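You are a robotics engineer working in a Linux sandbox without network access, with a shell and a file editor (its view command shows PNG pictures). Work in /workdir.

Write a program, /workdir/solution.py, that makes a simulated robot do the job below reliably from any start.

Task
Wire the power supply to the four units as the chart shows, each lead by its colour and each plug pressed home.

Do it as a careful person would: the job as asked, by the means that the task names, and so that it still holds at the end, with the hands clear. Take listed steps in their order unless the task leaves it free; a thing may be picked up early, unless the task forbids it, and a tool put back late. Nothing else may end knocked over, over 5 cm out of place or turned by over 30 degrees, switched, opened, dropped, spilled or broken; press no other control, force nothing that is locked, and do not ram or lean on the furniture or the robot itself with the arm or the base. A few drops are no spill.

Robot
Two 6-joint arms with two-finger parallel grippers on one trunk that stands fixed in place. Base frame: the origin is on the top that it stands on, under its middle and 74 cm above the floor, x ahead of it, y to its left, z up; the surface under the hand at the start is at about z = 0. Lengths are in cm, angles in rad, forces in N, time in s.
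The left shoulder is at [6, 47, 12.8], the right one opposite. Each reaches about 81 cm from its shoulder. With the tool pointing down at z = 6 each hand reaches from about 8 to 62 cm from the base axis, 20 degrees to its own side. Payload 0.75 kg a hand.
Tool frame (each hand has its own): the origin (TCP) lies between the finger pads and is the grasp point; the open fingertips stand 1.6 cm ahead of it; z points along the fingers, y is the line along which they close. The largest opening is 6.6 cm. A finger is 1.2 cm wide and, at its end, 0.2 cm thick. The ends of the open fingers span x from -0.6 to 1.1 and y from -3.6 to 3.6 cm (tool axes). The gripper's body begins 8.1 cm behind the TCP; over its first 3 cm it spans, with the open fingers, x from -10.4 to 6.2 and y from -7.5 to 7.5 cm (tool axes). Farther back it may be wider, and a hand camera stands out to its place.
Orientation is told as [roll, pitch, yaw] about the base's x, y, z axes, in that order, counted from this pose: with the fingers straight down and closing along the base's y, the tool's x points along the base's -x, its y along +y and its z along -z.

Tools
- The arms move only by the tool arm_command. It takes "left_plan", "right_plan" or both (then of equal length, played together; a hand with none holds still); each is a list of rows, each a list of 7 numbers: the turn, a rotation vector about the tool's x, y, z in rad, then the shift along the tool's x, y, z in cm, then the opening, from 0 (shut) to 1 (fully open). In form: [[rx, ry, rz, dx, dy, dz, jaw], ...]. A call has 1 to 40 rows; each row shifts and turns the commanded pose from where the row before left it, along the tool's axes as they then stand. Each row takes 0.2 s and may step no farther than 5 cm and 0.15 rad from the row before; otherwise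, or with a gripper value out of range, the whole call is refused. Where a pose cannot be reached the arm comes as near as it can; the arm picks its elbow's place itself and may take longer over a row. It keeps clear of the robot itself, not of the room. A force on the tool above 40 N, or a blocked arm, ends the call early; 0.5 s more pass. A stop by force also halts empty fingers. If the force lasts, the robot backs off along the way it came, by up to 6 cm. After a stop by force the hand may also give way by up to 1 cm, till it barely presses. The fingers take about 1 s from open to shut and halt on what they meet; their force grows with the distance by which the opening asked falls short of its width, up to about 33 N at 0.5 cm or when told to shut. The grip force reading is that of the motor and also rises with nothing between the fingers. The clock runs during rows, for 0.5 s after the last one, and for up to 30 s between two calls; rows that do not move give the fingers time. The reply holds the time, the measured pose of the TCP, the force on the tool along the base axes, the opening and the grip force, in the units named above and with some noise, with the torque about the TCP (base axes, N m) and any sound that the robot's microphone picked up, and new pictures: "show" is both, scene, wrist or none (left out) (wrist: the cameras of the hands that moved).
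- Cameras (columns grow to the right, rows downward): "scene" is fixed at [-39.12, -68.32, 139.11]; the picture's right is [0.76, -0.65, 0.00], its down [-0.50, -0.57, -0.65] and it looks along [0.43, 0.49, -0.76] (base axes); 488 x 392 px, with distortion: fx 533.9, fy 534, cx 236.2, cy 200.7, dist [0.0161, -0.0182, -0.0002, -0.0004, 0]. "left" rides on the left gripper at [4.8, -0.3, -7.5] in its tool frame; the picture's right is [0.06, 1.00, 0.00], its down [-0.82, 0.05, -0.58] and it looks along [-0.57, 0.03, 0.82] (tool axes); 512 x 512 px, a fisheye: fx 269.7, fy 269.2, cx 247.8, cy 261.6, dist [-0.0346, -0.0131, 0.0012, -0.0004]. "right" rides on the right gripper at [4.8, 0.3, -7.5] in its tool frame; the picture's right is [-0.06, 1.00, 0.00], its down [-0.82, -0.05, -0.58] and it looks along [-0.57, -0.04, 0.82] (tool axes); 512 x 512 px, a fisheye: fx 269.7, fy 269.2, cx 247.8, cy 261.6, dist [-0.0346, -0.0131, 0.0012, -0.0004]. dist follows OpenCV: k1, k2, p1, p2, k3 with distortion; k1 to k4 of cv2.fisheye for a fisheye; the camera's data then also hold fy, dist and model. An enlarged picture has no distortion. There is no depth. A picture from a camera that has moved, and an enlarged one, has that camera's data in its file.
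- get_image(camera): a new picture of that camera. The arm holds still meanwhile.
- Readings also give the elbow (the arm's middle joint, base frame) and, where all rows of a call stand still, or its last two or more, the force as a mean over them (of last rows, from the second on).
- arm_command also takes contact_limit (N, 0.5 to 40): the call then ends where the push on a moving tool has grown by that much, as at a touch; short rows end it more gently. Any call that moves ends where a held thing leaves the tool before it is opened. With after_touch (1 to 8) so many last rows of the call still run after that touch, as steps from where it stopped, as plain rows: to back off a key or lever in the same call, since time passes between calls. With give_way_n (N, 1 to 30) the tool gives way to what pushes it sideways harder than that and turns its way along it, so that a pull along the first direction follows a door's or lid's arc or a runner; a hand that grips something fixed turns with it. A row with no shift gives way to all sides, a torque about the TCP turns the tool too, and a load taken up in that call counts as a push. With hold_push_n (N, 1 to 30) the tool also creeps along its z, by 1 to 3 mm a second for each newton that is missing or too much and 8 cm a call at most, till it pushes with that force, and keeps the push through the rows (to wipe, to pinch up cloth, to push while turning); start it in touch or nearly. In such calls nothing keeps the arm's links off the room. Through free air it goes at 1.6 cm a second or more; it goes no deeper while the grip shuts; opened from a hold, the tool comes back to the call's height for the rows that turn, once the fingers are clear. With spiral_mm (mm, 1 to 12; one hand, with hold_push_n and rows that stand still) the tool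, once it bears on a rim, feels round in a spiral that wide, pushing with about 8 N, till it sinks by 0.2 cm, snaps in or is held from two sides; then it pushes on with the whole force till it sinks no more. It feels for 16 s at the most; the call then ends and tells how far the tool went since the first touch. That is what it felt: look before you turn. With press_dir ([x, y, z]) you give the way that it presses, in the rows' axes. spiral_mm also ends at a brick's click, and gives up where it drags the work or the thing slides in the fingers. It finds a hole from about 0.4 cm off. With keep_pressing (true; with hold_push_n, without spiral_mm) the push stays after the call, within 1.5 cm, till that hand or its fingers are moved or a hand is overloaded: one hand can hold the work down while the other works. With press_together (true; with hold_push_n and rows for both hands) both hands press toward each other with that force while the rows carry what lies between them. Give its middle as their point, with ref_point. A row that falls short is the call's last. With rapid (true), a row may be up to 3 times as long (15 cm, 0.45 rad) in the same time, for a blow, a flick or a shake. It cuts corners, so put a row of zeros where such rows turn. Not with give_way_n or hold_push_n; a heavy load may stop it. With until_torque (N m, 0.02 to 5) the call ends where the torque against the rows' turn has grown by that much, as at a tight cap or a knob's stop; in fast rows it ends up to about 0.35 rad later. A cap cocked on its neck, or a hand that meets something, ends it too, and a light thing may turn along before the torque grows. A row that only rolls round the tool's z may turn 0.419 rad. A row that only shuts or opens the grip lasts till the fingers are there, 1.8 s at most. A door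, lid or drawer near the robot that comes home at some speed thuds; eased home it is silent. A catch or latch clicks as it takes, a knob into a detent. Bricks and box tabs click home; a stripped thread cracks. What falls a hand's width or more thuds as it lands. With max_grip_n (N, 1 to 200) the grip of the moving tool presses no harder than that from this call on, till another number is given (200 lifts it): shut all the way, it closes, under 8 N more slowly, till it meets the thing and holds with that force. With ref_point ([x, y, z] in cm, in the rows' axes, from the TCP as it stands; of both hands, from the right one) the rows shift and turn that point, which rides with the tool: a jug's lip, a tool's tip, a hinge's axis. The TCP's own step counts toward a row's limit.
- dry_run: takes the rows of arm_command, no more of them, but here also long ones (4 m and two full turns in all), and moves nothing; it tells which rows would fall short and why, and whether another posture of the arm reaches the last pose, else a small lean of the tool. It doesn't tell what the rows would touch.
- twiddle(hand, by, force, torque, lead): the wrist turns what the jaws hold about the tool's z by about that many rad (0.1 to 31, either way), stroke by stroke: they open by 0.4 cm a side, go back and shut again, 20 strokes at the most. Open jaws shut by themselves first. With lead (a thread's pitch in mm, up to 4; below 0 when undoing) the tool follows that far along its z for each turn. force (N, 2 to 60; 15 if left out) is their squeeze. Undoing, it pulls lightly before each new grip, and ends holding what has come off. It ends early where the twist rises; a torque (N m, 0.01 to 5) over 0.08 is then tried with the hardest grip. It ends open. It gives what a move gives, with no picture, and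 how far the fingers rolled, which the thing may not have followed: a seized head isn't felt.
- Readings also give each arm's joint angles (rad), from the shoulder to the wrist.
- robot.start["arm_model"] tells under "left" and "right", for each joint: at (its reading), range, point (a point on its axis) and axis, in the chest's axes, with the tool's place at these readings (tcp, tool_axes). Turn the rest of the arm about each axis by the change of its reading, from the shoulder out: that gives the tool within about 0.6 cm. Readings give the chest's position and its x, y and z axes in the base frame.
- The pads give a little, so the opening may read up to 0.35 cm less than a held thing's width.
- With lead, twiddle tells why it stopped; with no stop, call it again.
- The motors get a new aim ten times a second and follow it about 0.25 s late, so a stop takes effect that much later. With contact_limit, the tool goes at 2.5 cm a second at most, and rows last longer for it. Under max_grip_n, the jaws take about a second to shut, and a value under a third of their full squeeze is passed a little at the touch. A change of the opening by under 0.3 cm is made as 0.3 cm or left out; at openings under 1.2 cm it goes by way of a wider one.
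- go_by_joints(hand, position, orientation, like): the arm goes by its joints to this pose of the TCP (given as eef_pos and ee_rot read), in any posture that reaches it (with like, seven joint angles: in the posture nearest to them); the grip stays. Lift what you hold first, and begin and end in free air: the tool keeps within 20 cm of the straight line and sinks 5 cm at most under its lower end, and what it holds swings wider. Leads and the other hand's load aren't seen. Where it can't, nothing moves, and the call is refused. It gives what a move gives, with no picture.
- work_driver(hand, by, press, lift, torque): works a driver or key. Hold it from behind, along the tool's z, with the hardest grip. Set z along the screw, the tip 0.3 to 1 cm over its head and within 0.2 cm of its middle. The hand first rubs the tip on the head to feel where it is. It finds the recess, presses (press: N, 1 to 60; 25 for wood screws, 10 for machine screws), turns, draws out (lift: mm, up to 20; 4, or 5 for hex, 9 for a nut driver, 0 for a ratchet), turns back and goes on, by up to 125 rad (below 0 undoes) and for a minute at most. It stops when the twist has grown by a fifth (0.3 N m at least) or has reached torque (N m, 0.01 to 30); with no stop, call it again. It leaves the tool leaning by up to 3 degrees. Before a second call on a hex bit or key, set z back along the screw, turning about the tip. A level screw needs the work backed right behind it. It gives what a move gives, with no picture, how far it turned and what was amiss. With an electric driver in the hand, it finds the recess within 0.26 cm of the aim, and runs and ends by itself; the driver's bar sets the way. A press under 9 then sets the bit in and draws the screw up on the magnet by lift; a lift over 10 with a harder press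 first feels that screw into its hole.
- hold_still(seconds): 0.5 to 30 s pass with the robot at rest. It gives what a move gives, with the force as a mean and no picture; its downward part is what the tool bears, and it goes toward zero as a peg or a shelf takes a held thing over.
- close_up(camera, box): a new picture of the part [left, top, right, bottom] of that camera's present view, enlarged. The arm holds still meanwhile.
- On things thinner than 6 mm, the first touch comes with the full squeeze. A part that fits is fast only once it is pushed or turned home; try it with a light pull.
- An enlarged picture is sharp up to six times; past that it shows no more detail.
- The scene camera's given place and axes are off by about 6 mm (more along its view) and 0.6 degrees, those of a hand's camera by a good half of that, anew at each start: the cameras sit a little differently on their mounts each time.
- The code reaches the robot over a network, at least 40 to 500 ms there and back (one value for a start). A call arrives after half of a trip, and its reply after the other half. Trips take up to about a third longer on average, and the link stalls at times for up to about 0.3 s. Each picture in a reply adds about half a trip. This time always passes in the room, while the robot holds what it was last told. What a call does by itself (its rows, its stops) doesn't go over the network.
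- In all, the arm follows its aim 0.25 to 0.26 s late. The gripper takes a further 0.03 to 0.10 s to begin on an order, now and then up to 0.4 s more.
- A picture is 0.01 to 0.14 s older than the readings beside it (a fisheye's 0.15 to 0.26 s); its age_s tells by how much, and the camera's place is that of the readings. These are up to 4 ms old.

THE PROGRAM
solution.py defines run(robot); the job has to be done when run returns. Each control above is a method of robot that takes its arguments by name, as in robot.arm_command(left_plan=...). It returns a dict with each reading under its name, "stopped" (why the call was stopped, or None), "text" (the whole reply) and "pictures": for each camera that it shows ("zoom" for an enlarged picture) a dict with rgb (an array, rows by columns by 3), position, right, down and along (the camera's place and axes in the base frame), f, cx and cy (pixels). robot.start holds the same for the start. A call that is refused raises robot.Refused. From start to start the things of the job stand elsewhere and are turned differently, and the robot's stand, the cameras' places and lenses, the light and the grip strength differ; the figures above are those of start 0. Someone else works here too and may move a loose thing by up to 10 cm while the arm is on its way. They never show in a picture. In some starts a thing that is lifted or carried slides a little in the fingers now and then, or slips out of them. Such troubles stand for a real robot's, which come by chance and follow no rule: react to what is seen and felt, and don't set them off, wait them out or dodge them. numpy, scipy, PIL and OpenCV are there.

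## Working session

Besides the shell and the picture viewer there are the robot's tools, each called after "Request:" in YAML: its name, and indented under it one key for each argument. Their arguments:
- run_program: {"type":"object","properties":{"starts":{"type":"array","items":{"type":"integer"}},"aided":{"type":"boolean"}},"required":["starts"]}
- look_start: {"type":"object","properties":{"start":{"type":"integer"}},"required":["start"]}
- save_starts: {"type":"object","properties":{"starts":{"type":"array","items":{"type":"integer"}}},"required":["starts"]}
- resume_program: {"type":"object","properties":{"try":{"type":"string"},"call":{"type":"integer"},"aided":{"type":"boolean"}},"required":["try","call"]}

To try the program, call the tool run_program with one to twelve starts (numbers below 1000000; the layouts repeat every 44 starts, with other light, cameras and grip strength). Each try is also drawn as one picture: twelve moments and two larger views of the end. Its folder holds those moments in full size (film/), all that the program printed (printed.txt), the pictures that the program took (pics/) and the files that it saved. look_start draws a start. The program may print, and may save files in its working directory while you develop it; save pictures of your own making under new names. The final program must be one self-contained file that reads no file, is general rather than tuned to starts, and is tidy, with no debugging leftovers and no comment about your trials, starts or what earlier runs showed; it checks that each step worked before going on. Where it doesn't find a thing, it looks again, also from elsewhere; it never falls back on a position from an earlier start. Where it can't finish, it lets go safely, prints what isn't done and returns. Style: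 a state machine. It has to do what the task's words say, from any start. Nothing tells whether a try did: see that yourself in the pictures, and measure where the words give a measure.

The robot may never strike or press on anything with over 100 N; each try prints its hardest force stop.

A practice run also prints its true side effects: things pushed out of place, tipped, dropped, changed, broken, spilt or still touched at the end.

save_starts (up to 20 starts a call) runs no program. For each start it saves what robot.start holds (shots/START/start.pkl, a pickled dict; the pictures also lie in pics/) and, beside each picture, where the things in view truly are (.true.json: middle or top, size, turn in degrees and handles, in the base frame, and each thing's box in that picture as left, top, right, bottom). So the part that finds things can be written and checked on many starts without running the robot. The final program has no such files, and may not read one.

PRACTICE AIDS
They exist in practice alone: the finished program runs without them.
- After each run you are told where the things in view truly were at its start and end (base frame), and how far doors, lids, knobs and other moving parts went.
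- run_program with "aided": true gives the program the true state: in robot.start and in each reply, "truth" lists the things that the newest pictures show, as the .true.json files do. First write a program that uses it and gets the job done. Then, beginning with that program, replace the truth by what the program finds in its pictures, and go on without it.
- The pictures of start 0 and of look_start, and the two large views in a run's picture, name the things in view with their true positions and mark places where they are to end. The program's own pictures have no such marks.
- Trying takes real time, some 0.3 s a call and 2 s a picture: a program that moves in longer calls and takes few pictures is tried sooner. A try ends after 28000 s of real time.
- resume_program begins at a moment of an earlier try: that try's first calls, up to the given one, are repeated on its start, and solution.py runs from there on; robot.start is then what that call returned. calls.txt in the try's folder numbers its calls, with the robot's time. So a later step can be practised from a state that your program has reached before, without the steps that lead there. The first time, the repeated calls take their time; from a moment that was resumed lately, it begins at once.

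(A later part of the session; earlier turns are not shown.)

```bash
cd /workdir && ls -la . src dev runs && wc -l src/*.py && cat src/10_geometry.py src/20_view.py
```

```text
.:
total 76
drwxr-xr-x  9 agent agent  4096 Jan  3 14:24 .
drwxr-xr-x 22 root  root   4096 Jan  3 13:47 ..
drwxr-xr-x  2 agent agent  4096 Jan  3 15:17 dev
-rw-r--r--  1 agent agent   658 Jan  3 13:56 mont.py
drwxr-xr-x  2 agent agent  4096 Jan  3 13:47 pics
drwxr-xr-x 21 agent agent  4096 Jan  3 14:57 runs
drwxr-xr-x 22 agent agent  4096 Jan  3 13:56 shots
-rw-r--r--  1 agent agent 31804 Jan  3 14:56 solution.py
drwxr-xr-x  2 agent agent  4096 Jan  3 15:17 src
drwxr-xr-x  3 agent agent  4096 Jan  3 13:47 start0
drwxr-xr-x  2 agent agent  4096 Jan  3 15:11 tmp
-rw-r--r--  1 agent agent   981 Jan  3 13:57 truth.py

dev:
total 112
drwxr-xr-x 2 agent agent 4096 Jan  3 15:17 .
drwxr-xr-x 9 agent agent 4096 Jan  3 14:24 ..
-rw-r--r-- 1 agent agent  687 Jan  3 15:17 common.py
-rw-r--r-- 1 agent agent 1420 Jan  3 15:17 e1.py
-rw-r--r-- 1 agent agent  853 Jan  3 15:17 e10.py
-rw-r--r-- 1 agent agent 1178 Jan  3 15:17 e11.py
-rw-r--r-- 1 agent agent 1509 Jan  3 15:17 e2.py
-rw-r--r-- 1 agent agent 1049 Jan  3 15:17 e3.py
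-rw-r--r-- 1 agent agent  488 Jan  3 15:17 e4.py
-rw-r--r-- 1 agent agent 1509 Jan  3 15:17 e5.py
-rw-r--r-- 1 agent agent  564 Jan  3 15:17 e6.py
-rw-r--r-- 1 agent agent 2715 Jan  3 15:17 e7.py
-rw-r--r-- 1 agent agent 1200 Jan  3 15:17 e8.py
-rw-r--r-- 1 agent agent  571 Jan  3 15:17 e9.py
-rw-r--r-- 1 agent agent  548 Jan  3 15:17 geo.py
-rw-r--r-- 1 agent agent 1095 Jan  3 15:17 hook.py
-rw-r--r-- 1 agent agent 2946 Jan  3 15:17 lib0.py
-rw-r--r-- 1 agent agent 2362 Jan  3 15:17 load.py
-rw-r--r-- 1 agent agent 1481 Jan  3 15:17 t_base.py
-rw-r--r-- 1 agent agent 1974 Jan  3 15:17 t_cal.py
-rw-r--r-- 1 agent agent 1621 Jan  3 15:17 t_chart.py
-rw-r--r-- 1 agent agent 1157 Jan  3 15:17 t_col.py
-rw-r--r-- 1 agent agent  657 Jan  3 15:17 t_dim.py
-rw-r--r-- 1 agent agent 2182 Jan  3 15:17 t_fing.py
-rw-r--r-- 1 agent agent 1243 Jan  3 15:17 t_plug.py
-rw-r--r-- 1 agent agent  826 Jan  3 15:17 t_seek.py
-rw-r--r-- 1 agent agent  956 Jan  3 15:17 t_slack.py
-rw-r--r-- 1 agent agent 1341 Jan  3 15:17 t_x.py

runs:
total 84
drwxr-xr-x 21 agent agent 4096 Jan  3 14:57 .
drwxr-xr-x  9 agent agent 4096 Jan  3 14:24 ..
drwxr-xr-x  3 agent agent 4096 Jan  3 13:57 002_start1
drwxr-xr-x  4 agent agent 4096 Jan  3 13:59 003_start0
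drwxr-xr-x  4 agent agent 4096 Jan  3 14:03 004_start15
drwxr-xr-x  4 agent agent 4096 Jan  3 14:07 005_start15
drwxr-xr-x  4 agent agent 4096 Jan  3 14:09 006_start15
drwxr-xr-x  4 agent agent 4096 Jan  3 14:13 007_start10
drwxr-xr-x  4 agent agent 4096 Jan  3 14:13 007_start12
drwxr-xr-x  4 agent agent 4096 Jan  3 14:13 007_start15
drwxr-xr-x  4 agent agent 4096 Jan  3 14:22 008_start1
drwxr-xr-x  4 agent agent 4096 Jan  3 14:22 008_start11
drwxr-xr-x  4 agent agent 4096 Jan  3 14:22 008_start15
drwxr-xr-x  4 agent agent 4096 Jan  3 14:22 008_start2
drwxr-xr-x  4 agent agent 4096 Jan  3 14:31 009_start15
drwxr-xr-x  4 agent agent 4096 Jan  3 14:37 010_start15
drwxr-xr-x  4 agent agent 4096 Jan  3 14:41 011_start15
drwxr-xr-x  4 agent agent 4096 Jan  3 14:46 012_start15
drwxr-xr-x  4 agent agent 4096 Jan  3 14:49 013_start15
drwxr-xr-x  4 agent agent 4096 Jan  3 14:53 014_start15
drwxr-xr-x  4 agent agent 4096 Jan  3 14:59 015_start15

src:
total 92
drwxr-xr-x 2 agent agent 4096 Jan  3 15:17 .
drwxr-xr-x 9 agent agent 4096 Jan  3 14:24 ..
-rw-r--r-- 1 agent agent 2383 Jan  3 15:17 10_geometry.py
-rw-r--r-- 1 agent agent 6488 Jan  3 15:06 20_view.py
-rw-r--r-- 1 agent agent 9661 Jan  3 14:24 30_base.py
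-rw-r--r-- 1 agent agent 2834 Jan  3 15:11 35_chart.py
-rw-r--r-- 1 agent agent 9626 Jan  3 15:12 40_plug.py
-rw-r--r-- 1 agent agent 2904 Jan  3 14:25 50_kinematics.py
-rw-r--r-- 1 agent agent 2761 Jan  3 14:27 55_calibration.py
-rw-r--r-- 1 agent agent 4401 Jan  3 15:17 60_room.py
-rw-r--r-- 1 agent agent 9892 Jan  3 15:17 65_planner.py
-rw-r--r-- 1 agent agent 5556 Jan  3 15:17 70_arm.py
-rw-r--r-- 1 agent agent 4663 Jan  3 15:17 75_cell.py
   80 src/10_geometry.py
  121 src/20_view.py
  180 src/30_base.py
   58 src/35_chart.py
  180 src/40_plug.py
   61 src/50_kinematics.py
   63 src/55_calibration.py
   88 src/60_room.py
  179 src/65_planner.py
  129 src/70_arm.py
   88 src/75_cell.py
 1227 total
"""Wires the power supply to the four units as the chart shows. Lengths are in cm, angles in rad."""
import itertools
from collections import Counter, namedtuple

import cv2
import numpy as np
from PIL import Image, ImageDraw, ImageFont
from scipy import ndimage
from scipy.optimize import least_squares
from scipy.spatial.distance import cdist
from scipy.spatial.transform import Rotation

# ---------------------------------------------------------------- geometry

UP = np.array([0.0, 0.0, 1.0])
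FINGERS_DOWN = np.diag([-1.0, 1.0, -1.0])
rad = np.radians
norm = np.linalg.norm


def unit(v):
    v = np.asarray(v, float)
    return v / (norm(v, axis=-1, keepdims=True) + 1e-12)


def turn(rotvec):
    return Rotation.from_rotvec(np.array(rotvec, float)).as_matrix()


def rotvec_of(R):
    return Rotation.from_matrix(R).as_rotvec()


def angle_between(a, b):
    return np.arccos(np.clip(np.sum(unit(a) * unit(b), axis=-1), -1, 1))


def turn_onto(a, b):
    """The smallest rotation that takes direction a to direction b."""
    return turn(unit(np.cross(a, b)) * angle_between(a, b))


def across(axis):
    """Two unit vectors square to axis and to each other."""
    u = unit(np.cross(axis, UP if abs(axis[2]) < 0.9 else [1.0, 0.0, 0.0]))
    return u, np.cross(axis, u)


def tool_axes(yaw, pitch=0.0):
    """Tool axes turned by yaw; a positive pitch points the fingers toward the camera's side."""
    return turn(UP * yaw) @ turn([0, pitch, 0]) @ FINGERS_DOWN


class Pose:
    """A rigid transform: axes as the columns of R, origin at p."""

    def __init__(self, R=np.eye(3), p=(0, 0, 0)):
        self.R, self.p = np.array(R, float), np.array(p, float)

    def __matmul__(self, other):
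        return Pose(self.R @ other.R, self.R @ other.p + self.p)

    def __call__(self, points):
        return np.asarray(points, float) @ self.R.T + self.p

    def local(self, points):
        return (np.asarray(points, float) - self.p) @ self.R

    def inverse(self):
        return Pose(self.R.T, -self.R.T @ self.p)

    def shifted(self, shift):
        return Pose(self.R, self.p + shift)

    def nudged(self, x):
        """Shifted by x[:3] and turned about its own origin by x[3:], both in outer axes."""
        return Pose(turn(x[3:]) @ self.R, self.p + x[:3])

    def offset_to(self, other):
        return np.r_[other.p - self.p, rotvec_of(other.R @ self.R.T)]


# ---------------------------------------------------------------- pictures

# Corners of one finger: x, distance from its pad's plane, z (tool axes).
FINGER_HULL = np.array([(-0.6, -0.03, 1.65), (0.8, -0.03, 1.65), (0.8, 0.2, 1.65), (-0.6, 0.2, 1.65),
                        (2.35, 0.45, -4.3), (2.4, 2.55, -4.3), (-2.8, 0.45, -4.6), (2.2, 2.9, -5.0),
                        (-2.0, 0.7, -7.2), (1.8, 0.7, -7.2), (1.8, 2.9, -7.2)])

# Each lead's colour as (red minus green, yellow minus blue) once the light's tint is taken out.
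HUES = {"red": (0.66, 0.34), "blue": (-0.2, -0.58), "yellow": (0.13, 0.72), "green": (-0.42, 0.13)}


class View:
    """One picture with its lens and the best estimate of where it was taken from."""

    def __init__(self, picture, mount=None, opening=0.0, light=None):
        self.rgb = np.ascontiguousarray(picture["rgb"], np.uint8)
        self.size = np.array(self.rgb.shape[1::-1])
        self.focal = np.array([picture["f"], picture.get("fy", picture["f"])], float)
        self.centre = np.array([picture["cx"], picture["cy"]], float)
        self.fisheye = picture.get("model") == "fisheye"
        self.dist = np.array(picture.get("dist", np.zeros(4)), float)
        axes = np.column_stack([picture["right"], picture["down"], picture["along"]])
        self.pose = Pose(Rotation.from_matrix(axes).as_matrix(), picture["position"])
        self.free = np.ones(self.rgb.shape[:2], np.uint8)
        if self.fisheye:
            rows, cols = np.indices(self.free.shape)
            self.free[np.hypot(cols - self.centre[0], rows - self.centre[1]) > 1.02 * self.focal[0]] = 0
        if mount is not None:
            self._mask_gripper(mount, opening)
        self.light = self._light() if light is None else light
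        self._outlines = {}

    def _light(self):
        """The colour of the picture's bright parts."""
        value = self.rgb.max(axis=2)
        level = np.percentile(value, 90)
        bright = self.rgb[value >= 0.5 * level] + 1.0
        return np.median(bright / bright.mean(axis=1, keepdims=True), axis=0) * (level + 1)

    def colour_depth(self, colour):
        """For each pixel, how many pixels it lies inside (above 0) or outside a patch of that colour."""
        if colour not in self._outlines:
            tinted = cv2.GaussianBlur(self.rgb.astype(np.float32), (0, 0), 0.6 if self.fisheye else 1.0) / self.light
            r, g, b = np.moveaxis(tinted / (tinted.max(axis=2, keepdims=True) + 0.05), 2, 0)
            hue = complex(*HUES[colour])
            ratio = ((r - g) + 1j * ((r + g) / 2 - b)) / hue
            share = ratio.real - 2 * np.maximum(np.abs(ratio.imag) - 0.16, 0)
            share = cv2.resize(share.astype(np.float32), None, fx=2, fy=2)
            inside = (share > 0.52).astype(np.uint8)
            inside = cv2.morphologyEx(inside, cv2.MORPH_OPEN, np.ones((3, 3), np.uint8))
            holes, count = ndimage.label(inside == 0)
            inside[(np.bincount(holes.ravel()) < 60)[holes]] = 1
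            depth = np.where(inside, cv2.distanceTransform(inside, cv2.DIST_L2, 5) - 0.5,
                             0.5 - np.minimum(cv2.distanceTransform(1 - inside, cv2.DIST_L2, 5), 400))
            self._outlines[colour] = cv2.resize(depth / 2, tuple(self.size), interpolation=cv2.INTER_AREA)
        return self._outlines[colour]

    def blobs(self, colour, least=1.5):
        """The thickest places of the patches of that colour: pixels and radii in pixels."""
        depth = cv2.GaussianBlur(self.colour_depth(colour), (0, 0), 0.7)
        rows, cols = np.nonzero((depth >= least) & (depth >= ndimage.maximum_filter(depth, 5)) & (self.free > 0))
        found = np.zeros((0, 3))
        for spot in sorted(zip(cols, rows, depth[rows, cols] + 0.5), key=lambda spot: -spot[2]):
            if np.all(norm(found[:, :2] - spot[:2], axis=1) > 2.5 * found[:, 2]):
                found = np.vstack([found, spot])
        return found[:, :2], found[:, 2]

    def _bend(self, r):
        """Radius in the picture, in focal lengths, of a ray's angle (fisheye) or tangent (otherwise)."""
        k, r2 = self.dist, r * r
        if self.fisheye:
            return r * (1 + r2 * (k[0] + r2 * (k[1] + r2 * (k[2] + r2 * k[3]))))
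        r2 = np.minimum(r2, 1.0)
        return r * (1 + r2 * (k[0] + r2 * k[1]))

    def pixels_of_local(self, c):
        side = np.hypot(c[..., 0], c[..., 1]) + 1e-9
        if self.fisheye:
            r = self._bend(np.minimum(np.arctan2(side, c[..., 2]), 1.5))
        else:
            r = self._bend(side / np.maximum(c[..., 2], 1e-2))
        return c[..., :2] * (r / side)[..., None] * self.focal + self.centre

    def pixels(self, points, pose=None):
        return self.pixels_of_local((pose or self.pose).local(points))

    def rays(self, pixels):
        xy = (np.asarray(pixels, float) - self.centre) / self.focal
        bent = norm(xy, axis=-1) + 1e-9
        r = bent.copy()
        for _ in range(6):
            r = np.minimum(r + bent - self._bend(r), 1.5 if self.fisheye else np.inf)
        angle = r if self.fisheye else np.arctan(r)
        local = np.concatenate([xy * (np.sin(angle) / bent)[..., None], np.cos(angle)[..., None]], axis=-1)
        return local @ self.pose.R.T

    def on_plane(self, pixels, height):
        rays = self.rays(pixels)
        return self.pose.p + rays * ((height - self.pose.p[2]) / np.minimum(rays[..., 2:], -1e-3))

    def sample(self, image, pixels, outside=0):
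        uv = np.asarray(pixels, np.float32)
        grid = uv if uv.ndim == 3 else uv.reshape(-1, 1, 2)
        values = cv2.remap(image, grid, None, cv2.INTER_LINEAR, borderValue=outside)
        return values.reshape(uv.shape[:-1] + image.shape[2:])

    def shows(self, points):
        """Whether the points fall inside the picture and clear of the gripper."""
        return self.sample(self.free, self.pixels(np.atleast_2d(points))) > 0

    def _mask_gripper(self, mount, opening):
        for side in (-1, 1):
            corners = (FINGER_HULL + [0, opening / 2, 0]) * [1, side, 1]
            for a, b, c in itertools.combinations(mount.local(corners), 3):
                outline = np.concatenate([np.linspace(p, q, 8) for p, q in ((a, b), (b, c), (c, a))])
                outline = outline[outline[:, 2] > 0.3]
                if len(outline) > 2:
                    polygon = np.clip(self.pixels_of_local(outline), -9000, 9000)
                    cv2.fillPoly(self.free, [np.round(polygon).astype(np.int32)], 0)
```

```bash
cd /workdir && cat src/30_base.py src/35_chart.py
```

```text
# ---------------------------------------------------------------- the machine base

# Its own frame: x runs from socket A to socket D, y from the units to the supply, z up from the table.
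TOP = 4.6
COLUMNS = np.array([-9.9, -3.3, 3.3, 9.9])
SUPPLY_ROW, UNIT_ROW = 5.5, -3.9
SOCKETS = np.array([(x, y, TOP) for y in (SUPPLY_ROW, UNIT_ROW) for x in COLUMNS])
SOCKET_NAMES = ["A", "B", "C", "D", "PUMP", "BRUSH", "LAMP", "HEATER"]
UNIT_LABEL_HEIGHTS = [1.16, 0.96, 1.18, 0.82]
BLOCKS = np.array([[(-13.5, 2.5, 0), (13.5, 9.0, TOP)], [(-14.2, -9.8, 0), (14.2, 9.8, 1.1)]]
                  + [[(x - 2.7, -8.7, 0), (x + 2.7, -1.3, TOP)] for x in COLUMNS])
FACE_LOW, FACE_HIGH = np.array([-15.0, -10.5]), np.array([15.0, 10.5])
FINE, COARSE = 20, 6
LETTER_WIDTHS = dict(zip("ABCDEHLMOPRSTUVWY24 ", (72, 72, 72, 72, 67, 72, 61, 83, 78, 67, 72, 67, 61, 72, 67, 94,
                                                  67, 56, 56, 28)))


def lettering(text, size):
    """Ink cover of text in bold capitals, stretched to fill size = (columns, rows)."""
    font, letters = ImageFont.load_default(100), []
    for letter in text:
        cell = np.zeros((72, LETTER_WIDTHS[letter]), np.uint8)
        if letter != " ":
            sheet = Image.new("L", (160, 160))
            ImageDraw.Draw(sheet).text((20, 10), letter, fill=255, font=font, stroke_width=3)
            left, right = (2, 2) if letter in "ATVWY" else (4, 4) if letter in "COS24" else (7, 4)
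            cell[:, left:-right] = sheet.crop(sheet.getbbox()).resize((cell.shape[1] - left - right, 72))
        letters.append(cell)
    strip = Image.fromarray(np.hstack(letters))
    return np.asarray(strip.crop(strip.getbbox()).resize(size, Image.BOX), np.float32) / 255


def draw_top_face():
    """The brightness of the base's top plane as printed, and the marks on it (middle, half size)."""
    scale = 5 * FINE
    face = np.full(((FACE_HIGH - FACE_LOW) * scale).astype(int)[::-1], 0.8, np.float32)
    marks = []

    def cell(x, y):
        return int(round((x - FACE_LOW[0]) * scale)), int(round((FACE_HIGH[1] - y) * scale))

    def write(text, x, y, width, height, shade, pieces):
        (u0, v0), (u1, v1) = cell(x - width / 2, y + height / 2), cell(x + width / 2, y - height / 2)
        ink = lettering(text, (u1 - u0, v1 - v0))
        face[v0:v1, u0:u1] += ink * (shade - face[v0:v1, u0:u1])
        for k in range(pieces):
            middle = x + width * ((k + 0.5) / pieces - 0.5)
            marks.append((middle, y, width / pieces / 2 + 0.15, height / 2 + 0.2))

    cv2.rectangle(face, cell(*BLOCKS[0, 0, :2]), cell(*BLOCKS[0, 1, :2]), 1.0, -1)
    write("POWER SUPPLY  24 V", 0.0, 8.23, 10.46, 0.7, 0.2, 4)
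    for k, x in enumerate(COLUMNS):
        dark = k % 2 == 0
        cv2.rectangle(face, cell(*BLOCKS[2 + k, 0, :2]), cell(*BLOCKS[2 + k, 1, :2]), 0.4 if dark else 1.1, -1)
        write(SOCKET_NAMES[k], x - 1.99, 5.51, 1.54, 1.68, 0.2, 1)
        write(SOCKET_NAMES[4 + k], x + 0.01, -7.31, 4.65, UNIT_LABEL_HEIGHTS[k], 1.5 if dark else 0.2, 3)
    for x, y, _ in SOCKETS:
        cv2.circle(face, cell(x, y), int(0.4 * scale), 0.9, -1)
        cv2.circle(face, cell(x, y), int(0.33 * scale), 0.25, -1)
        marks.append((x, y, 0.7, 0.7))
    return face, np.array(marks)


def detail(image, free):
    """Local contrast of a brightness image; zero where it is not free."""
    weight = free.astype(np.float32)
    level = np.log(image + 0.03 * np.mean(image) + 1e-3) * weight
    surround = cv2.GaussianBlur(level, (0, 0), 4) / (cv2.GaussianBlur(weight, (0, 0), 4) + 1e-3)
    band = (level - surround) * weight
    return band / (np.sqrt(cv2.GaussianBlur(band * band, (0, 0), 5)) + 0.06)


def peak_of(scores):
    """Best score and its place (column, row) between the cells; the place is None on the border."""
    _, best, _, (u, v) = cv2.minMaxLoc(scores)
    if not (0 < u < scores.shape[1] - 1 and 0 < v < scores.shape[0] - 1):
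        return best, None
    shifts = [0.5 * (a - b) / min(a + b - 2 * best, -1e-9)
              for a, b in ((scores[v, u - 1], scores[v, u + 1]), (scores[v - 1, u], scores[v + 1, u]))]
    return best, np.array([u, v]) + shifts


class BaseFinder:
    """Finds where a picture was taken from, in the base's frame, by the print on the base's top."""

    def __init__(self):
        face, self.marks = draw_top_face()
        extent = FACE_HIGH - FACE_LOW
        self.fine = cv2.resize(face, (extent * FINE).astype(int), interpolation=cv2.INTER_AREA)
        coarse = cv2.GaussianBlur(cv2.resize(face, (extent * COARSE).astype(int), interpolation=cv2.INTER_AREA),
                                  (0, 0), 0.6)
        self.coarse = detail(coarse, np.ones_like(coarse))

    @staticmethod
    def _flatten(view, grey, camera, low, high, scale):
        """The picture laid onto the top plane, and where that is of use."""
        columns, rows = np.round((high - low) * scale).astype(int)
        x, y = np.meshgrid(low[0] + (np.arange(columns) + 0.5) / scale, high[1] - (np.arange(rows) + 0.5) / scale)
        local = camera.local(np.dstack([x, y, np.full_like(x, TOP)]))
        pixels = view.pixels_of_local(local)
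        steep = camera.p[2] - TOP > 0.17 * norm(local, axis=-1)
        return view.sample(grey, pixels), (view.sample(view.free, pixels) > 0) & steep

    def _search(self, view, grey, guesses, reach):
        """The guesses, each shifted to where the whole top plane matches best, the best first."""
        found = []
        for camera in guesses:
            flat, free = self._flatten(view, grey, camera, FACE_LOW - reach, FACE_HIGH + reach, COARSE)
            scores = cv2.matchTemplate(detail(flat, free), self.coarse, cv2.TM_CCORR)
            _, best, _, (u, v) = cv2.minMaxLoc(scores)
            found.append((best, camera.shifted([reach - u / COARSE, v / COARSE - reach, 0])))
        return [camera for _, camera in sorted(found, key=lambda pair: -pair[0])]

    def _match_marks(self, view, grey, camera, reach):
        """Marks (base frame) and the pixels at which they are seen."""
        points, pixels = [], []
        for x, y, half_x, half_y in self.marks:
            first = np.round(np.array([x - half_x - FACE_LOW[0], FACE_HIGH[1] - y - half_y]) * FINE).astype(int)
            size = np.round(np.array([half_x, half_y]) * 2 * FINE).astype(int)
            if not view.sample(view.free, view.pixels([[x, y, TOP]], camera))[0]:
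                continue
            corner = np.array([FACE_LOW[0] + first[0] / FINE, FACE_HIGH[1] - (first[1] + size[1]) / FINE])
            flat, free = self._flatten(view, grey, camera, corner - reach, corner + size / FINE + reach, FINE)
            rim = int(round(reach * FINE))
            if free[rim:-rim, rim:-rim].mean() < 0.9:
                continue
            step = norm(view.pixels([[x + 0.1, y, TOP], [x, y + 0.1, TOP]], camera)
                        - view.pixels([x, y, TOP], camera), axis=1)
            blur = np.clip(0.09 * FINE / (step + 1e-6), 0.5, 4.0)
            pattern = cv2.GaussianBlur(self.fine[first[1] - 10:first[1] + size[1] + 10,
                                                 first[0] - 10:first[0] + size[0] + 10],
                                       (0, 0), sigmaX=blur[0], sigmaY=blur[1])[10:-10, 10:-10]
            score, place = peak_of(cv2.matchTemplate(flat, pattern, cv2.TM_CCOEFF_NORMED))
            if place is not None and score > 0.66:
                shift = (place - rim) / FINE
                points.append([x, y, TOP])
                pixels.append(view.pixels([x + shift[0], y - shift[1], TOP], camera))
        return np.array(points), np.array(pixels)

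    def _refine(self, view, grey, camera, prior, spread):
        for reach in (0.9, 0.5, 0.3):
            points, pixels = self._match_marks(view, grey, camera, reach)
            if len(points) < 3:
                return camera, points[:0], None
            noise = (0.3 + 0.02 * view.focal[0] / norm(points - camera.p, axis=1))[:, None]

            def misses(x):
                return (view.pixels(points, prior.nudged(x)) - pixels) / noise

            def cost(x, softness):
                miss = misses(x)
                damped = miss / (1 + np.sum(miss ** 2, axis=1, keepdims=True) / softness ** 2) ** 0.4
                return np.r_[damped.ravel(), x / spread]

            fit = least_squares(cost, prior.offset_to(camera), args=(10 * reach,), x_scale=spread, max_nfev=40)
            camera = prior.nudged(fit.x)
        good = norm(misses(fit.x), axis=1) < 3
        return camera, points[good], np.linalg.inv(fit.jac.T @ fit.jac)

    def locate(self, view, prior, spread, reach=2.5, yaws=(0.0,), tilts=(0.0,), enough=7):
        """The camera's pose, the marks that agree with it and its covariance, starting from prior."""
        grey = view.rgb.astype(np.float32).mean(axis=2)
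        shrink = view.focal[0] / max(prior.p[2] - TOP, 10.0) / FINE
        if shrink > 1.5:
            grey = cv2.GaussianBlur(grey, (0, 0), min(0.35 * shrink, 1.5))
        about = SOCKETS[np.argmin(norm(SOCKETS - prior.p, axis=1))] if reach < 5 else np.zeros(3)
        guesses = []
        for yaw, tilt in itertools.product(yaws, tilts):
            spin = turn(UP * yaw)
            guesses.append(Pose(spin @ prior.R @ turn([tilt, 0, 0]), about + spin @ (prior.p - about)))
        best = None
        for guess in self._search(view, grey, guesses, reach)[:3]:
            result = self._refine(view, grey, guess, prior if reach < 5 else guess, spread)
            if best is None or len(result[1]) > len(best[1]):
                best = result
            if len(best[1]) >= enough:
                break
        return best


# ---------------------------------------------------------------- the chart

# Its own frame is laid out like the base's. Each dot stands for the socket of the same number.
CHART_DOTS = np.array([(x, y, z) for y, z in ((0.6, 18.2), (-6.15, 6.0)) for x in (-14.1, -4.7, 4.7, 14.1)])
DOT_SPACING = 9.4
CHART_FRONT, CHART_BACK, CHART_HALF_WIDTH, CHART_HEIGHT, CHART_LEAN = -9.7, 9.7, 21.0, 26.5, rad(61)


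def find_chart(views):
    """The chart's pose and the colour of each dot that was seen; None if the views do not show it."""
    spots = [(view.pose.p, view.rays(pixel), radius / view.focal[0], colour)
             for view in views for colour in HUES for pixel, radius in zip(*view.blobs(colour))]
    if len(spots) < 5:
        return None
    eyes, rays, sizes, colours = (np.array(column) for column in zip(*spots))

    def misses(x):
        to_dots = Pose(turn(UP * x[2]), [x[0], x[1], 0])(CHART_DOTS) - eyes[:, None]
        radius = sizes[:, None] * norm(to_dots, axis=2)
        off = np.cross(to_dots, rays[:, None])
        return off, np.where((radius > 0.5) & (radius < 1.2), norm(off, axis=2), np.inf)

    reach = (CHART_DOTS[4, 2] - eyes[:, 2]) / np.minimum(rays[:, 2], -1e-3)
    lower = (eyes + rays * reach[:, None])[(sizes * reach > 0.5) & (sizes * reach < 1.2), :2]
    best, most = None, 0
    for a, b in itertools.permutations(lower, 2):
        steps = round(norm(b - a) / DOT_SPACING)
        along = unit(b - a)
        back = np.array([-along[1], along[0]])
        if 1 <= steps <= 3 and abs(norm(b - a) - steps * DOT_SPACING) < 1.5 and back @ a > 0:
            for first in CHART_DOTS[4:8 - steps]:
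                x = np.r_[a - first[0] * along - first[1] * back, np.arctan2(along[1], along[0])]
                fits = np.clip(1 - (misses(x)[1].min(axis=0) / 2.5) ** 2, 0, 1).sum()
                if fits > most:
                    best, most = x, fits
    if most < 4:
        return None
    for within in (2.2, 1.3):
        near = misses(best)[1] < within
        if near.any(axis=0).sum() < 5:
            return None
        best = least_squares(lambda x: misses(x)[0][near].ravel(), best, loss="soft_l1", f_scale=0.3).x
    read = {k: Counter(colours[near[:, k]].tolist()).most_common(1)[0][0] for k in range(8) if near[:, k].any()}
    return Pose(turn(UP * best[2]), [best[0], best[1], 0]), read


def wiring_of(dots):
    """Each colour's supply socket and unit socket; None unless the dots that were read settle all four."""
    wiring = {colour: [] for colour in HUES}
    for row in (range(4), range(4, 8)):
        found = {dots[k]: k for k in row if k in dots}
        if len(found) < max(3, sum(k in dots for k in row)):
            return None
        for colour in HUES:
            wiring[colour].append(found.get(colour, sum(row) - sum(found.values())))
    return wiring
```

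```bash
cd /workdir && cat src/40_plug.py src/50_kinematics.py src/55_calibration.py
```

```text
# ---------------------------------------------------------------- plugs

# Places along a plug are counted from its middle toward the pin.
PIN_TIP, BODY_FRONT, BODY_REAR, RELIEF_END = 2.3, 1.3, -1.26, -2.3
BODY_RADIUS, RIM_RADIUS, CHAMFER, CORD_RADIUS = 0.633, 0.54, 0.1, 0.18
RELIEF_RADII = (0.4, 0.28)
HOME_DEPTH = 0.5


class Plug:
    """A plug's middle and the direction in which its pin points."""

    def __init__(self, centre, axis, score=0.0):
        self.centre, self.axis, self.score = np.array(centre, float), unit(axis), score

    def at(self, along):
        return self.centre + np.multiply.outer(along, self.axis)

    def moved(self, pose):
        return Plug(pose(self.centre), pose.R @ self.axis, self.score)

    @property
    def tip(self):
        return self.at(PIN_TIP)


def plug_outline(centres, axes, eye):
    """Points on the coloured outline of each plug as seen from eye, and which of them can be trusted."""
    rim = np.array([25, 45, 62, 118, 135, 155])
    along = np.r_[np.tile(np.linspace(BODY_REAR + 0.2, BODY_FRONT - 0.2, 8), 2), [-1.75, -2.1] * 2]
    radii = np.r_[[BODY_RADIUS] * 8, [-BODY_RADIUS] * 8, 0.35, 0.3, -0.35, -0.3]
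    c, a = centres[:, None], axes[:, None]
    sight = unit(centres - eye)[:, None]
    facing = np.sum(sight * a, axis=2)
    side = unit(np.cross(a, sight))
    points = [c + along[:, None] * a + radii[:, None] * side]
    trusted = [(along > BODY_REAR) | (np.abs(facing) < 0.7)]
    for sign, end in ((1, BODY_FRONT), (-1, BODY_REAR)):
        sight = unit(c + end * a - eye)
        ahead = sign * unit(a - np.sum(a * sight, axis=2, keepdims=True) * sight)
        outward = np.cos(rad(rim))[:, None] * side + np.sin(rad(rim))[:, None] * ahead
        lengthwise = np.sum(outward * a, axis=2, keepdims=True)
        radial = outward - lengthwise * a
        on_face = np.abs(lengthwise) * CHAMFER > norm(radial, axis=2, keepdims=True) * (BODY_RADIUS - RIM_RADIUS)
        point = c + np.where(on_face, end, end - sign * CHAMFER) * a \
            + np.where(on_face, RIM_RADIUS, BODY_RADIUS) * unit(radial)
        points.append(point)
        off_middle = np.abs(np.sum((point - c) * side, axis=2))
        trusted.append(off_middle > 0.45 if sign < 0 else (off_middle > 0.3) | (facing > -0.1))
    return np.concatenate(points, axis=1), np.concatenate(trusted, axis=1)


def behind_blocks(base, eye, points):
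    """Whether the machine base stands between eye and each point."""
    start = base.local(eye)
    way = (base.local(points) - start)[..., None, None, :] + 1e-9
    cuts = (BLOCKS + [[0.1], [-0.1]] - start) / way
    enter, leave = cuts.min(axis=-2).max(axis=-1), cuts.max(axis=-2).min(axis=-1)
    return np.any((enter < leave) & (enter > 0) & (enter < 1), axis=-1)


class PlugFinder:
    """Fits the plug's shape to the patches of one colour in views of an unchanged scene."""

    def __init__(self, views, colour, base):
        self.views, self.colour, self.base = views, colour, base

    def _seen(self, view, points):
        return view.shows(points) & ~behind_blocks(self.base, view.pose.p, points)

    def _misses(self, centres, axes):
        """How far each outline point lies from the patch's edge, in units of the expected error."""
        misses = []
        for view in self.views:
            points = plug_outline(centres, axes, view.pose.p)[0]
            pixels = view.pixels(points)
            depth = ndimage.map_coordinates(view.colour_depth(self.colour), np.moveaxis(pixels[..., ::-1], -1, 0),
                                            order=1, mode="nearest") + 0.4
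            scale = view.focal[0] / norm(points - view.pose.p, axis=2)
            misses.append(depth / np.hypot(0.6, 0.025 * scale))
        return np.concatenate(misses, axis=1)

    def _usable(self, centres, axes):
        outlines = [plug_outline(centres, axes, view.pose.p) for view in self.views]
        return np.concatenate([trusted & self._seen(view, points)
                               for view, (points, trusted) in zip(self.views, outlines)], axis=1)

    def fit(self, guesses, shift=2.0, swing=1.0, pivot=0.0):
        """Refines the guesses, each trusted to within shift (at its place pivot) and swing."""
        first = np.array([guess.at(pivot) for guess in guesses])
        axes = np.array([guess.axis for guess in guesses])
        sideways = np.array([across(axis) for axis in axes])
        trust = 1 / np.r_[np.broadcast_to(shift, 3), swing, swing]

        def plugs(x):
            turned = unit(axes + np.einsum("nk,nkj->nj", x[:, 3:], sideways))
            return first + x[:, :3] - pivot * turned, turned

        def residuals(x):
            centres, turned = plugs(x)
            lowest = centres[:, 2] + np.minimum(PIN_TIP * turned[:, 2] - 0.1, -BODY_RADIUS + 0.05)
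            return np.c_[self._misses(centres, turned), x * trust, np.minimum(lowest, 0) / 0.15]

        x = np.zeros((len(guesses), 5))
        for softness in (12, 10, 8, 6, 5, 4, 3, 3, 2, 2, 2, 2):
            r = residuals(x)
            slope = np.stack([(residuals(x + 0.02 * step) - r) / 0.02 for step in np.eye(5)], axis=2)
            weight = np.ones_like(r)
            weight[:, :-6] = self._usable(*plugs(x)) / (1 + (r[:, :-6] / softness) ** 2)
            normal = np.einsum("nk,nki,nkj->nij", weight, slope, slope) + np.diag([2, 2, 2, 6, 6])
            step = np.linalg.solve(normal, np.einsum("nk,nki,nk->ni", weight, slope, r)[..., None])[..., 0]
            x -= step / np.maximum(1, np.abs(step / [1, 1, 1, 0.35, 0.35]).max(axis=1, keepdims=True))
        fitted = [Plug(centre, axis) for centre, axis in zip(*plugs(x))]
        for plug in fitted:
            plug.score = self.score(plug)
        return sorted(fitted, key=lambda plug: -plug.score)

    def score(self, plug):
        """1 where the plug's silhouette and the patches agree in full; 0 or less where they do not."""
        u, v = across(plug.axis)
        angles = np.linspace(0, 2 * np.pi, 16, endpoint=False)[:, None]
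        circle = np.cos(angles) * u + np.sin(angles) * v
        body = [(BODY_FRONT, RIM_RADIUS), (BODY_FRONT - CHAMFER, BODY_RADIUS), (BODY_REAR + CHAMFER, BODY_RADIUS),
                (BODY_REAR, RIM_RADIUS)]
        relief = [(BODY_REAR, RELIEF_RADII[0]), (RELIEF_END, RELIEF_RADII[1])]
        cord = [(RELIEF_END, CORD_RADIUS), (RELIEF_END - 0.9, CORD_RADIUS)]
        grid = np.stack(np.meshgrid(*[np.linspace(-3.2, 3.2, 65)] * 2), axis=-1)
        errors, weights = [], []
        for view in self.views:
            sight = plug.centre - view.pose.p
            plane = np.array(across(unit(sight)))
            shape = np.zeros(grid.shape[:2], np.uint8)
            for part in (body, relief, cord):
                rays = np.concatenate([plug.at(along) + radius * circle for along, radius in part]) - view.pose.p
                flat = (rays @ plane.T) * (sight @ sight / np.maximum(rays @ sight, 1e-3))[:, None]
                corners = np.round(np.clip(flat + 3.2, -50, 50) * 160).astype(np.int32)
                cv2.fillConvexPoly(shape, cv2.convexHull(corners), 1, shift=4)
                if part is relief:
                    solid = shape.copy()
            near = cv2.dilate(solid, cv2.getStructuringElement(cv2.MORPH_ELLIPSE, (11, 11))) > 0
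            points = plug.centre + grid[near] @ plane
            seen = self._seen(view, points)
            depth = (view.sample(view.colour_depth(self.colour), view.pixels(points), -9) + 0.4) \
                * norm(sight) / view.focal[0]
            inside = shape[near] > 0
            wrong = np.clip(np.where(inside, -depth - 0.04, depth) / 0.06, 0, 1) * np.where(inside, 1, 1.5)
            errors.append(wrong[seen].sum() / solid.sum())
            weights.append(np.sum(seen & inside) / solid.sum())
        return 1 - (sum(errors) + 0.03) / (sum(weights) + 0.03)

    def search(self, near=None, radius=np.inf):
        """All plugs that the views agree on, the surest first."""
        heights = np.arange(0.65, 9.5, 0.35)
        starts = []
        for view in self.views:
            for pixel, size in zip(*view.blobs(self.colour)):
                points = np.array([view.on_plane(pixel, height) for height in heights])
                thickness = (size + 0.4) * norm(points - view.pose.p, axis=1) / view.focal[0]
                agreement = -4 * np.abs(thickness - BODY_RADIUS) - 0.02 * heights
                for other in self.views:
                    depth = other.sample(other.colour_depth(self.colour), other.pixels(points), -9)
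                    agreement += self._seen(other, points) * np.clip(
                        depth * norm(points - other.pose.p, axis=1) / other.focal[0], -0.6, 0.6)
                k = np.argmax(agreement)
                if 0.38 < thickness[k] < 1.1 and (near is None or norm(points[k] - near) < radius):
                    starts.append((agreement[k], points[k]))
        headings = np.arange(8) * np.pi / 4
        axes = [-UP] + [[np.cos(heading), np.sin(heading), -dip] for heading in headings for dip in (0, 1)]
        tried, plugs = [], []
        for _, start in sorted(starts, key=lambda pair: -pair[0]):
            if len(tried) < 8 and all(norm(start - point) > 1.1 for point in tried + [p.centre for p in plugs]):
                tried.append(start)
                plugs.append(self.fit([Plug(start, axis) for axis in axes], swing=3.0)[0])
        found = []
        for plug in sorted(plugs, key=lambda plug: -plug.score):
            if plug.score > 0.6 and all(norm(plug.centre - other.centre) > 1.15 for other in found):
                found.append(plug)
        return found


# ---------------------------------------------------------------- arm kinematics

JOINTS = [0, 1, 3, 4, 5, 6]


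def turns_about(axis, angles):
    return Rotation.from_rotvec(np.multiply.outer(angles, axis)).as_matrix()


def wrapped(angle):
    return (angle + np.pi) % (2 * np.pi) - np.pi


class Kinematics:
    """Six joints: waist, shoulder, elbow and a wrist whose three axes meet."""

    def __init__(self, model, chest):
        self.at = np.array(model["at"])[JOINTS]
        self.low, self.high = np.array(model["range"])[JOINTS].T
        self.points = chest(np.array(model["point"])[JOINTS])
        self.axes = unit(np.array(model["axis"])[JOINTS] @ chest.R.T)
        self.tool = chest @ Pose(Rotation.from_matrix(np.array(model["tool_axes"]).T).as_matrix(), model["tcp"])
        self.shoulder, elbow, wrist = self.points[[1, 2, 4]]
        self.upper, self.fore = norm(elbow - self.shoulder), norm(wrist - elbow)
        self.hand = norm(self.tool.p - wrist)
        self.sense = np.sign(self.axes[0, 2])
        self.zero = np.zeros(6)
        self.zero = wrapped(self.at - self.solve(self.tool.R, self.tool.p)[0])

    def forward(self, q):
        """The tool's pose, and the joints' points and axes."""
        chain, points, axes = Pose(), [], []
        for angle, point, axis in zip(q - self.at, self.points, self.axes):
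            points.append(chain(point))
            axes.append(chain.R @ axis)
            R = turn(axis * angle)
            chain = chain @ Pose(R, point - R @ point)
        return chain @ self.tool, np.array(points), np.array(axes)

    def solve(self, R, p):
        """Joint angles, elbow, wrist and the reach to spare for tool poses (any number at once)."""
        z = R[..., 2]
        wrist = p - self.hand * z
        d = wrist - self.shoulder
        heading, level, span = np.arctan2(d[..., 1], d[..., 0]), np.hypot(d[..., 0], d[..., 1]), norm(d, axis=-1)
        rise = np.arctan2(d[..., 2], level) + np.arccos(
            np.clip((self.upper ** 2 + span ** 2 - self.fore ** 2) / (2 * self.upper * span), -1, 1))
        out = np.stack([np.cos(heading), np.sin(heading), 0 * heading], axis=-1)
        side = np.cross(UP, out)
        elbow = self.shoulder + self.upper * (np.cos(rise)[..., None] * out + np.sin(rise)[..., None] * UP)
        fore = unit(wrist - elbow)
        dip = np.arctan2(-fore[..., 2], np.sum(fore * out, axis=-1))
        hinge = unit(np.cross(fore, z))
        roll = np.arctan2(np.sum(np.cross(side, hinge) * fore, axis=-1), np.sum(side * hinge, axis=-1))
        y = R[..., 1]
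        spin = np.arctan2(np.sum(np.cross(hinge, y) * z, axis=-1), np.sum(hinge * y, axis=-1))
        q = np.stack([self.sense * heading, -rise, dip + rise, self.sense * roll, angle_between(fore, z),
                      self.sense * spin], axis=-1)
        return wrapped(q + self.zero), elbow, wrist, self.upper + self.fore - span


# ---------------------------------------------------------------- self-calibration

SIDES = ("left", "right")
ARM_SPREAD = np.r_[rad([1.2, 1.0, 1.0, 2.5, 2.0, 2.5]), 0.35, 0.35, 0.6, rad([0.4] * 3)]
SIGHT_NOISE = np.r_[[0.05] * 3, rad([0.2] * 3)]


class Calibration:
    """Kalman filter over each arm's joint offsets and camera mount, and the machine base's x, y and turn."""

    def __init__(self, kinematics, mounts):
        self.kinematics, self.mounts = kinematics, mounts
        self.x = np.zeros(27)
        self.cov = np.diag(np.r_[ARM_SPREAD, ARM_SPREAD, 1, 1, 1] ** 2)

    @staticmethod
    def _block(side):
        return np.arange(12) + 12 * SIDES.index(side)

    def offsets(self, side):
        return self.x[self._block(side)[:6]]

    def base(self, x=None):
        x = self.x if x is None else x
        return Pose(turn(UP * x[26]), [x[24], x[25], 0.0])

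    def mount(self, side, x=None):
        return self.mounts[side].nudged((self.x if x is None else x)[self._block(side)[6:]])

    def tool(self, side, read, q, x=None):
        """Where the tool truly is when it reads as read, at joint angles q."""
        kinematics, offsets = self.kinematics[side], (self.x if x is None else x)[self._block(side)[:6]]
        return kinematics.forward(q + offsets)[0] @ kinematics.forward(q)[0].inverse() @ read

    def place_base(self, pose, spread):
        self.x[24:] = pose.p[0], pose.p[1], np.arctan2(pose.R[1, 0], pose.R[0, 0])
        self.cov[24:], self.cov[:, 24:] = 0, 0
        self.cov[24:, 24:] = np.diag([spread, spread, spread / 20]) ** 2

    def expect(self, side, read, q):
        """The hand camera's pose in the base's frame, its derivative by the state, and its covariance."""
        def camera(x):
            return self.base(x).inverse() @ self.tool(side, read, q, x) @ self.mount(side, x)

        expected, slope = camera(self.x), np.zeros((6, 27))
        for k in np.r_[self._block(side), 24:27]:
            slope[:, k] = expected.offset_to(camera(self.x + 1e-4 * np.eye(27)[k])) / 1e-4
        return expected, slope, slope @ self.cov @ slope.T + np.diag(SIGHT_NOISE ** 2)

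    def observe(self, side, read, q, camera, cov):
        """Takes in a sighting of the base. Returns False, and learns nothing, if it does not fit."""
        self.cov[24:, 24:] += np.diag([0.02, 0.02, 0.001]) ** 2
        expected, slope, spread = self.expect(side, read, q)
        surprise, weight = expected.offset_to(camera), np.linalg.inv(spread + cov)
        if surprise @ weight @ surprise > 45:
            return False
        gain = self.cov @ slope.T @ weight
        self.x += gain @ surprise
        self.cov = self.cov - gain @ slope @ self.cov
        self.cov = (self.cov + self.cov.T) / 2
        return True
```

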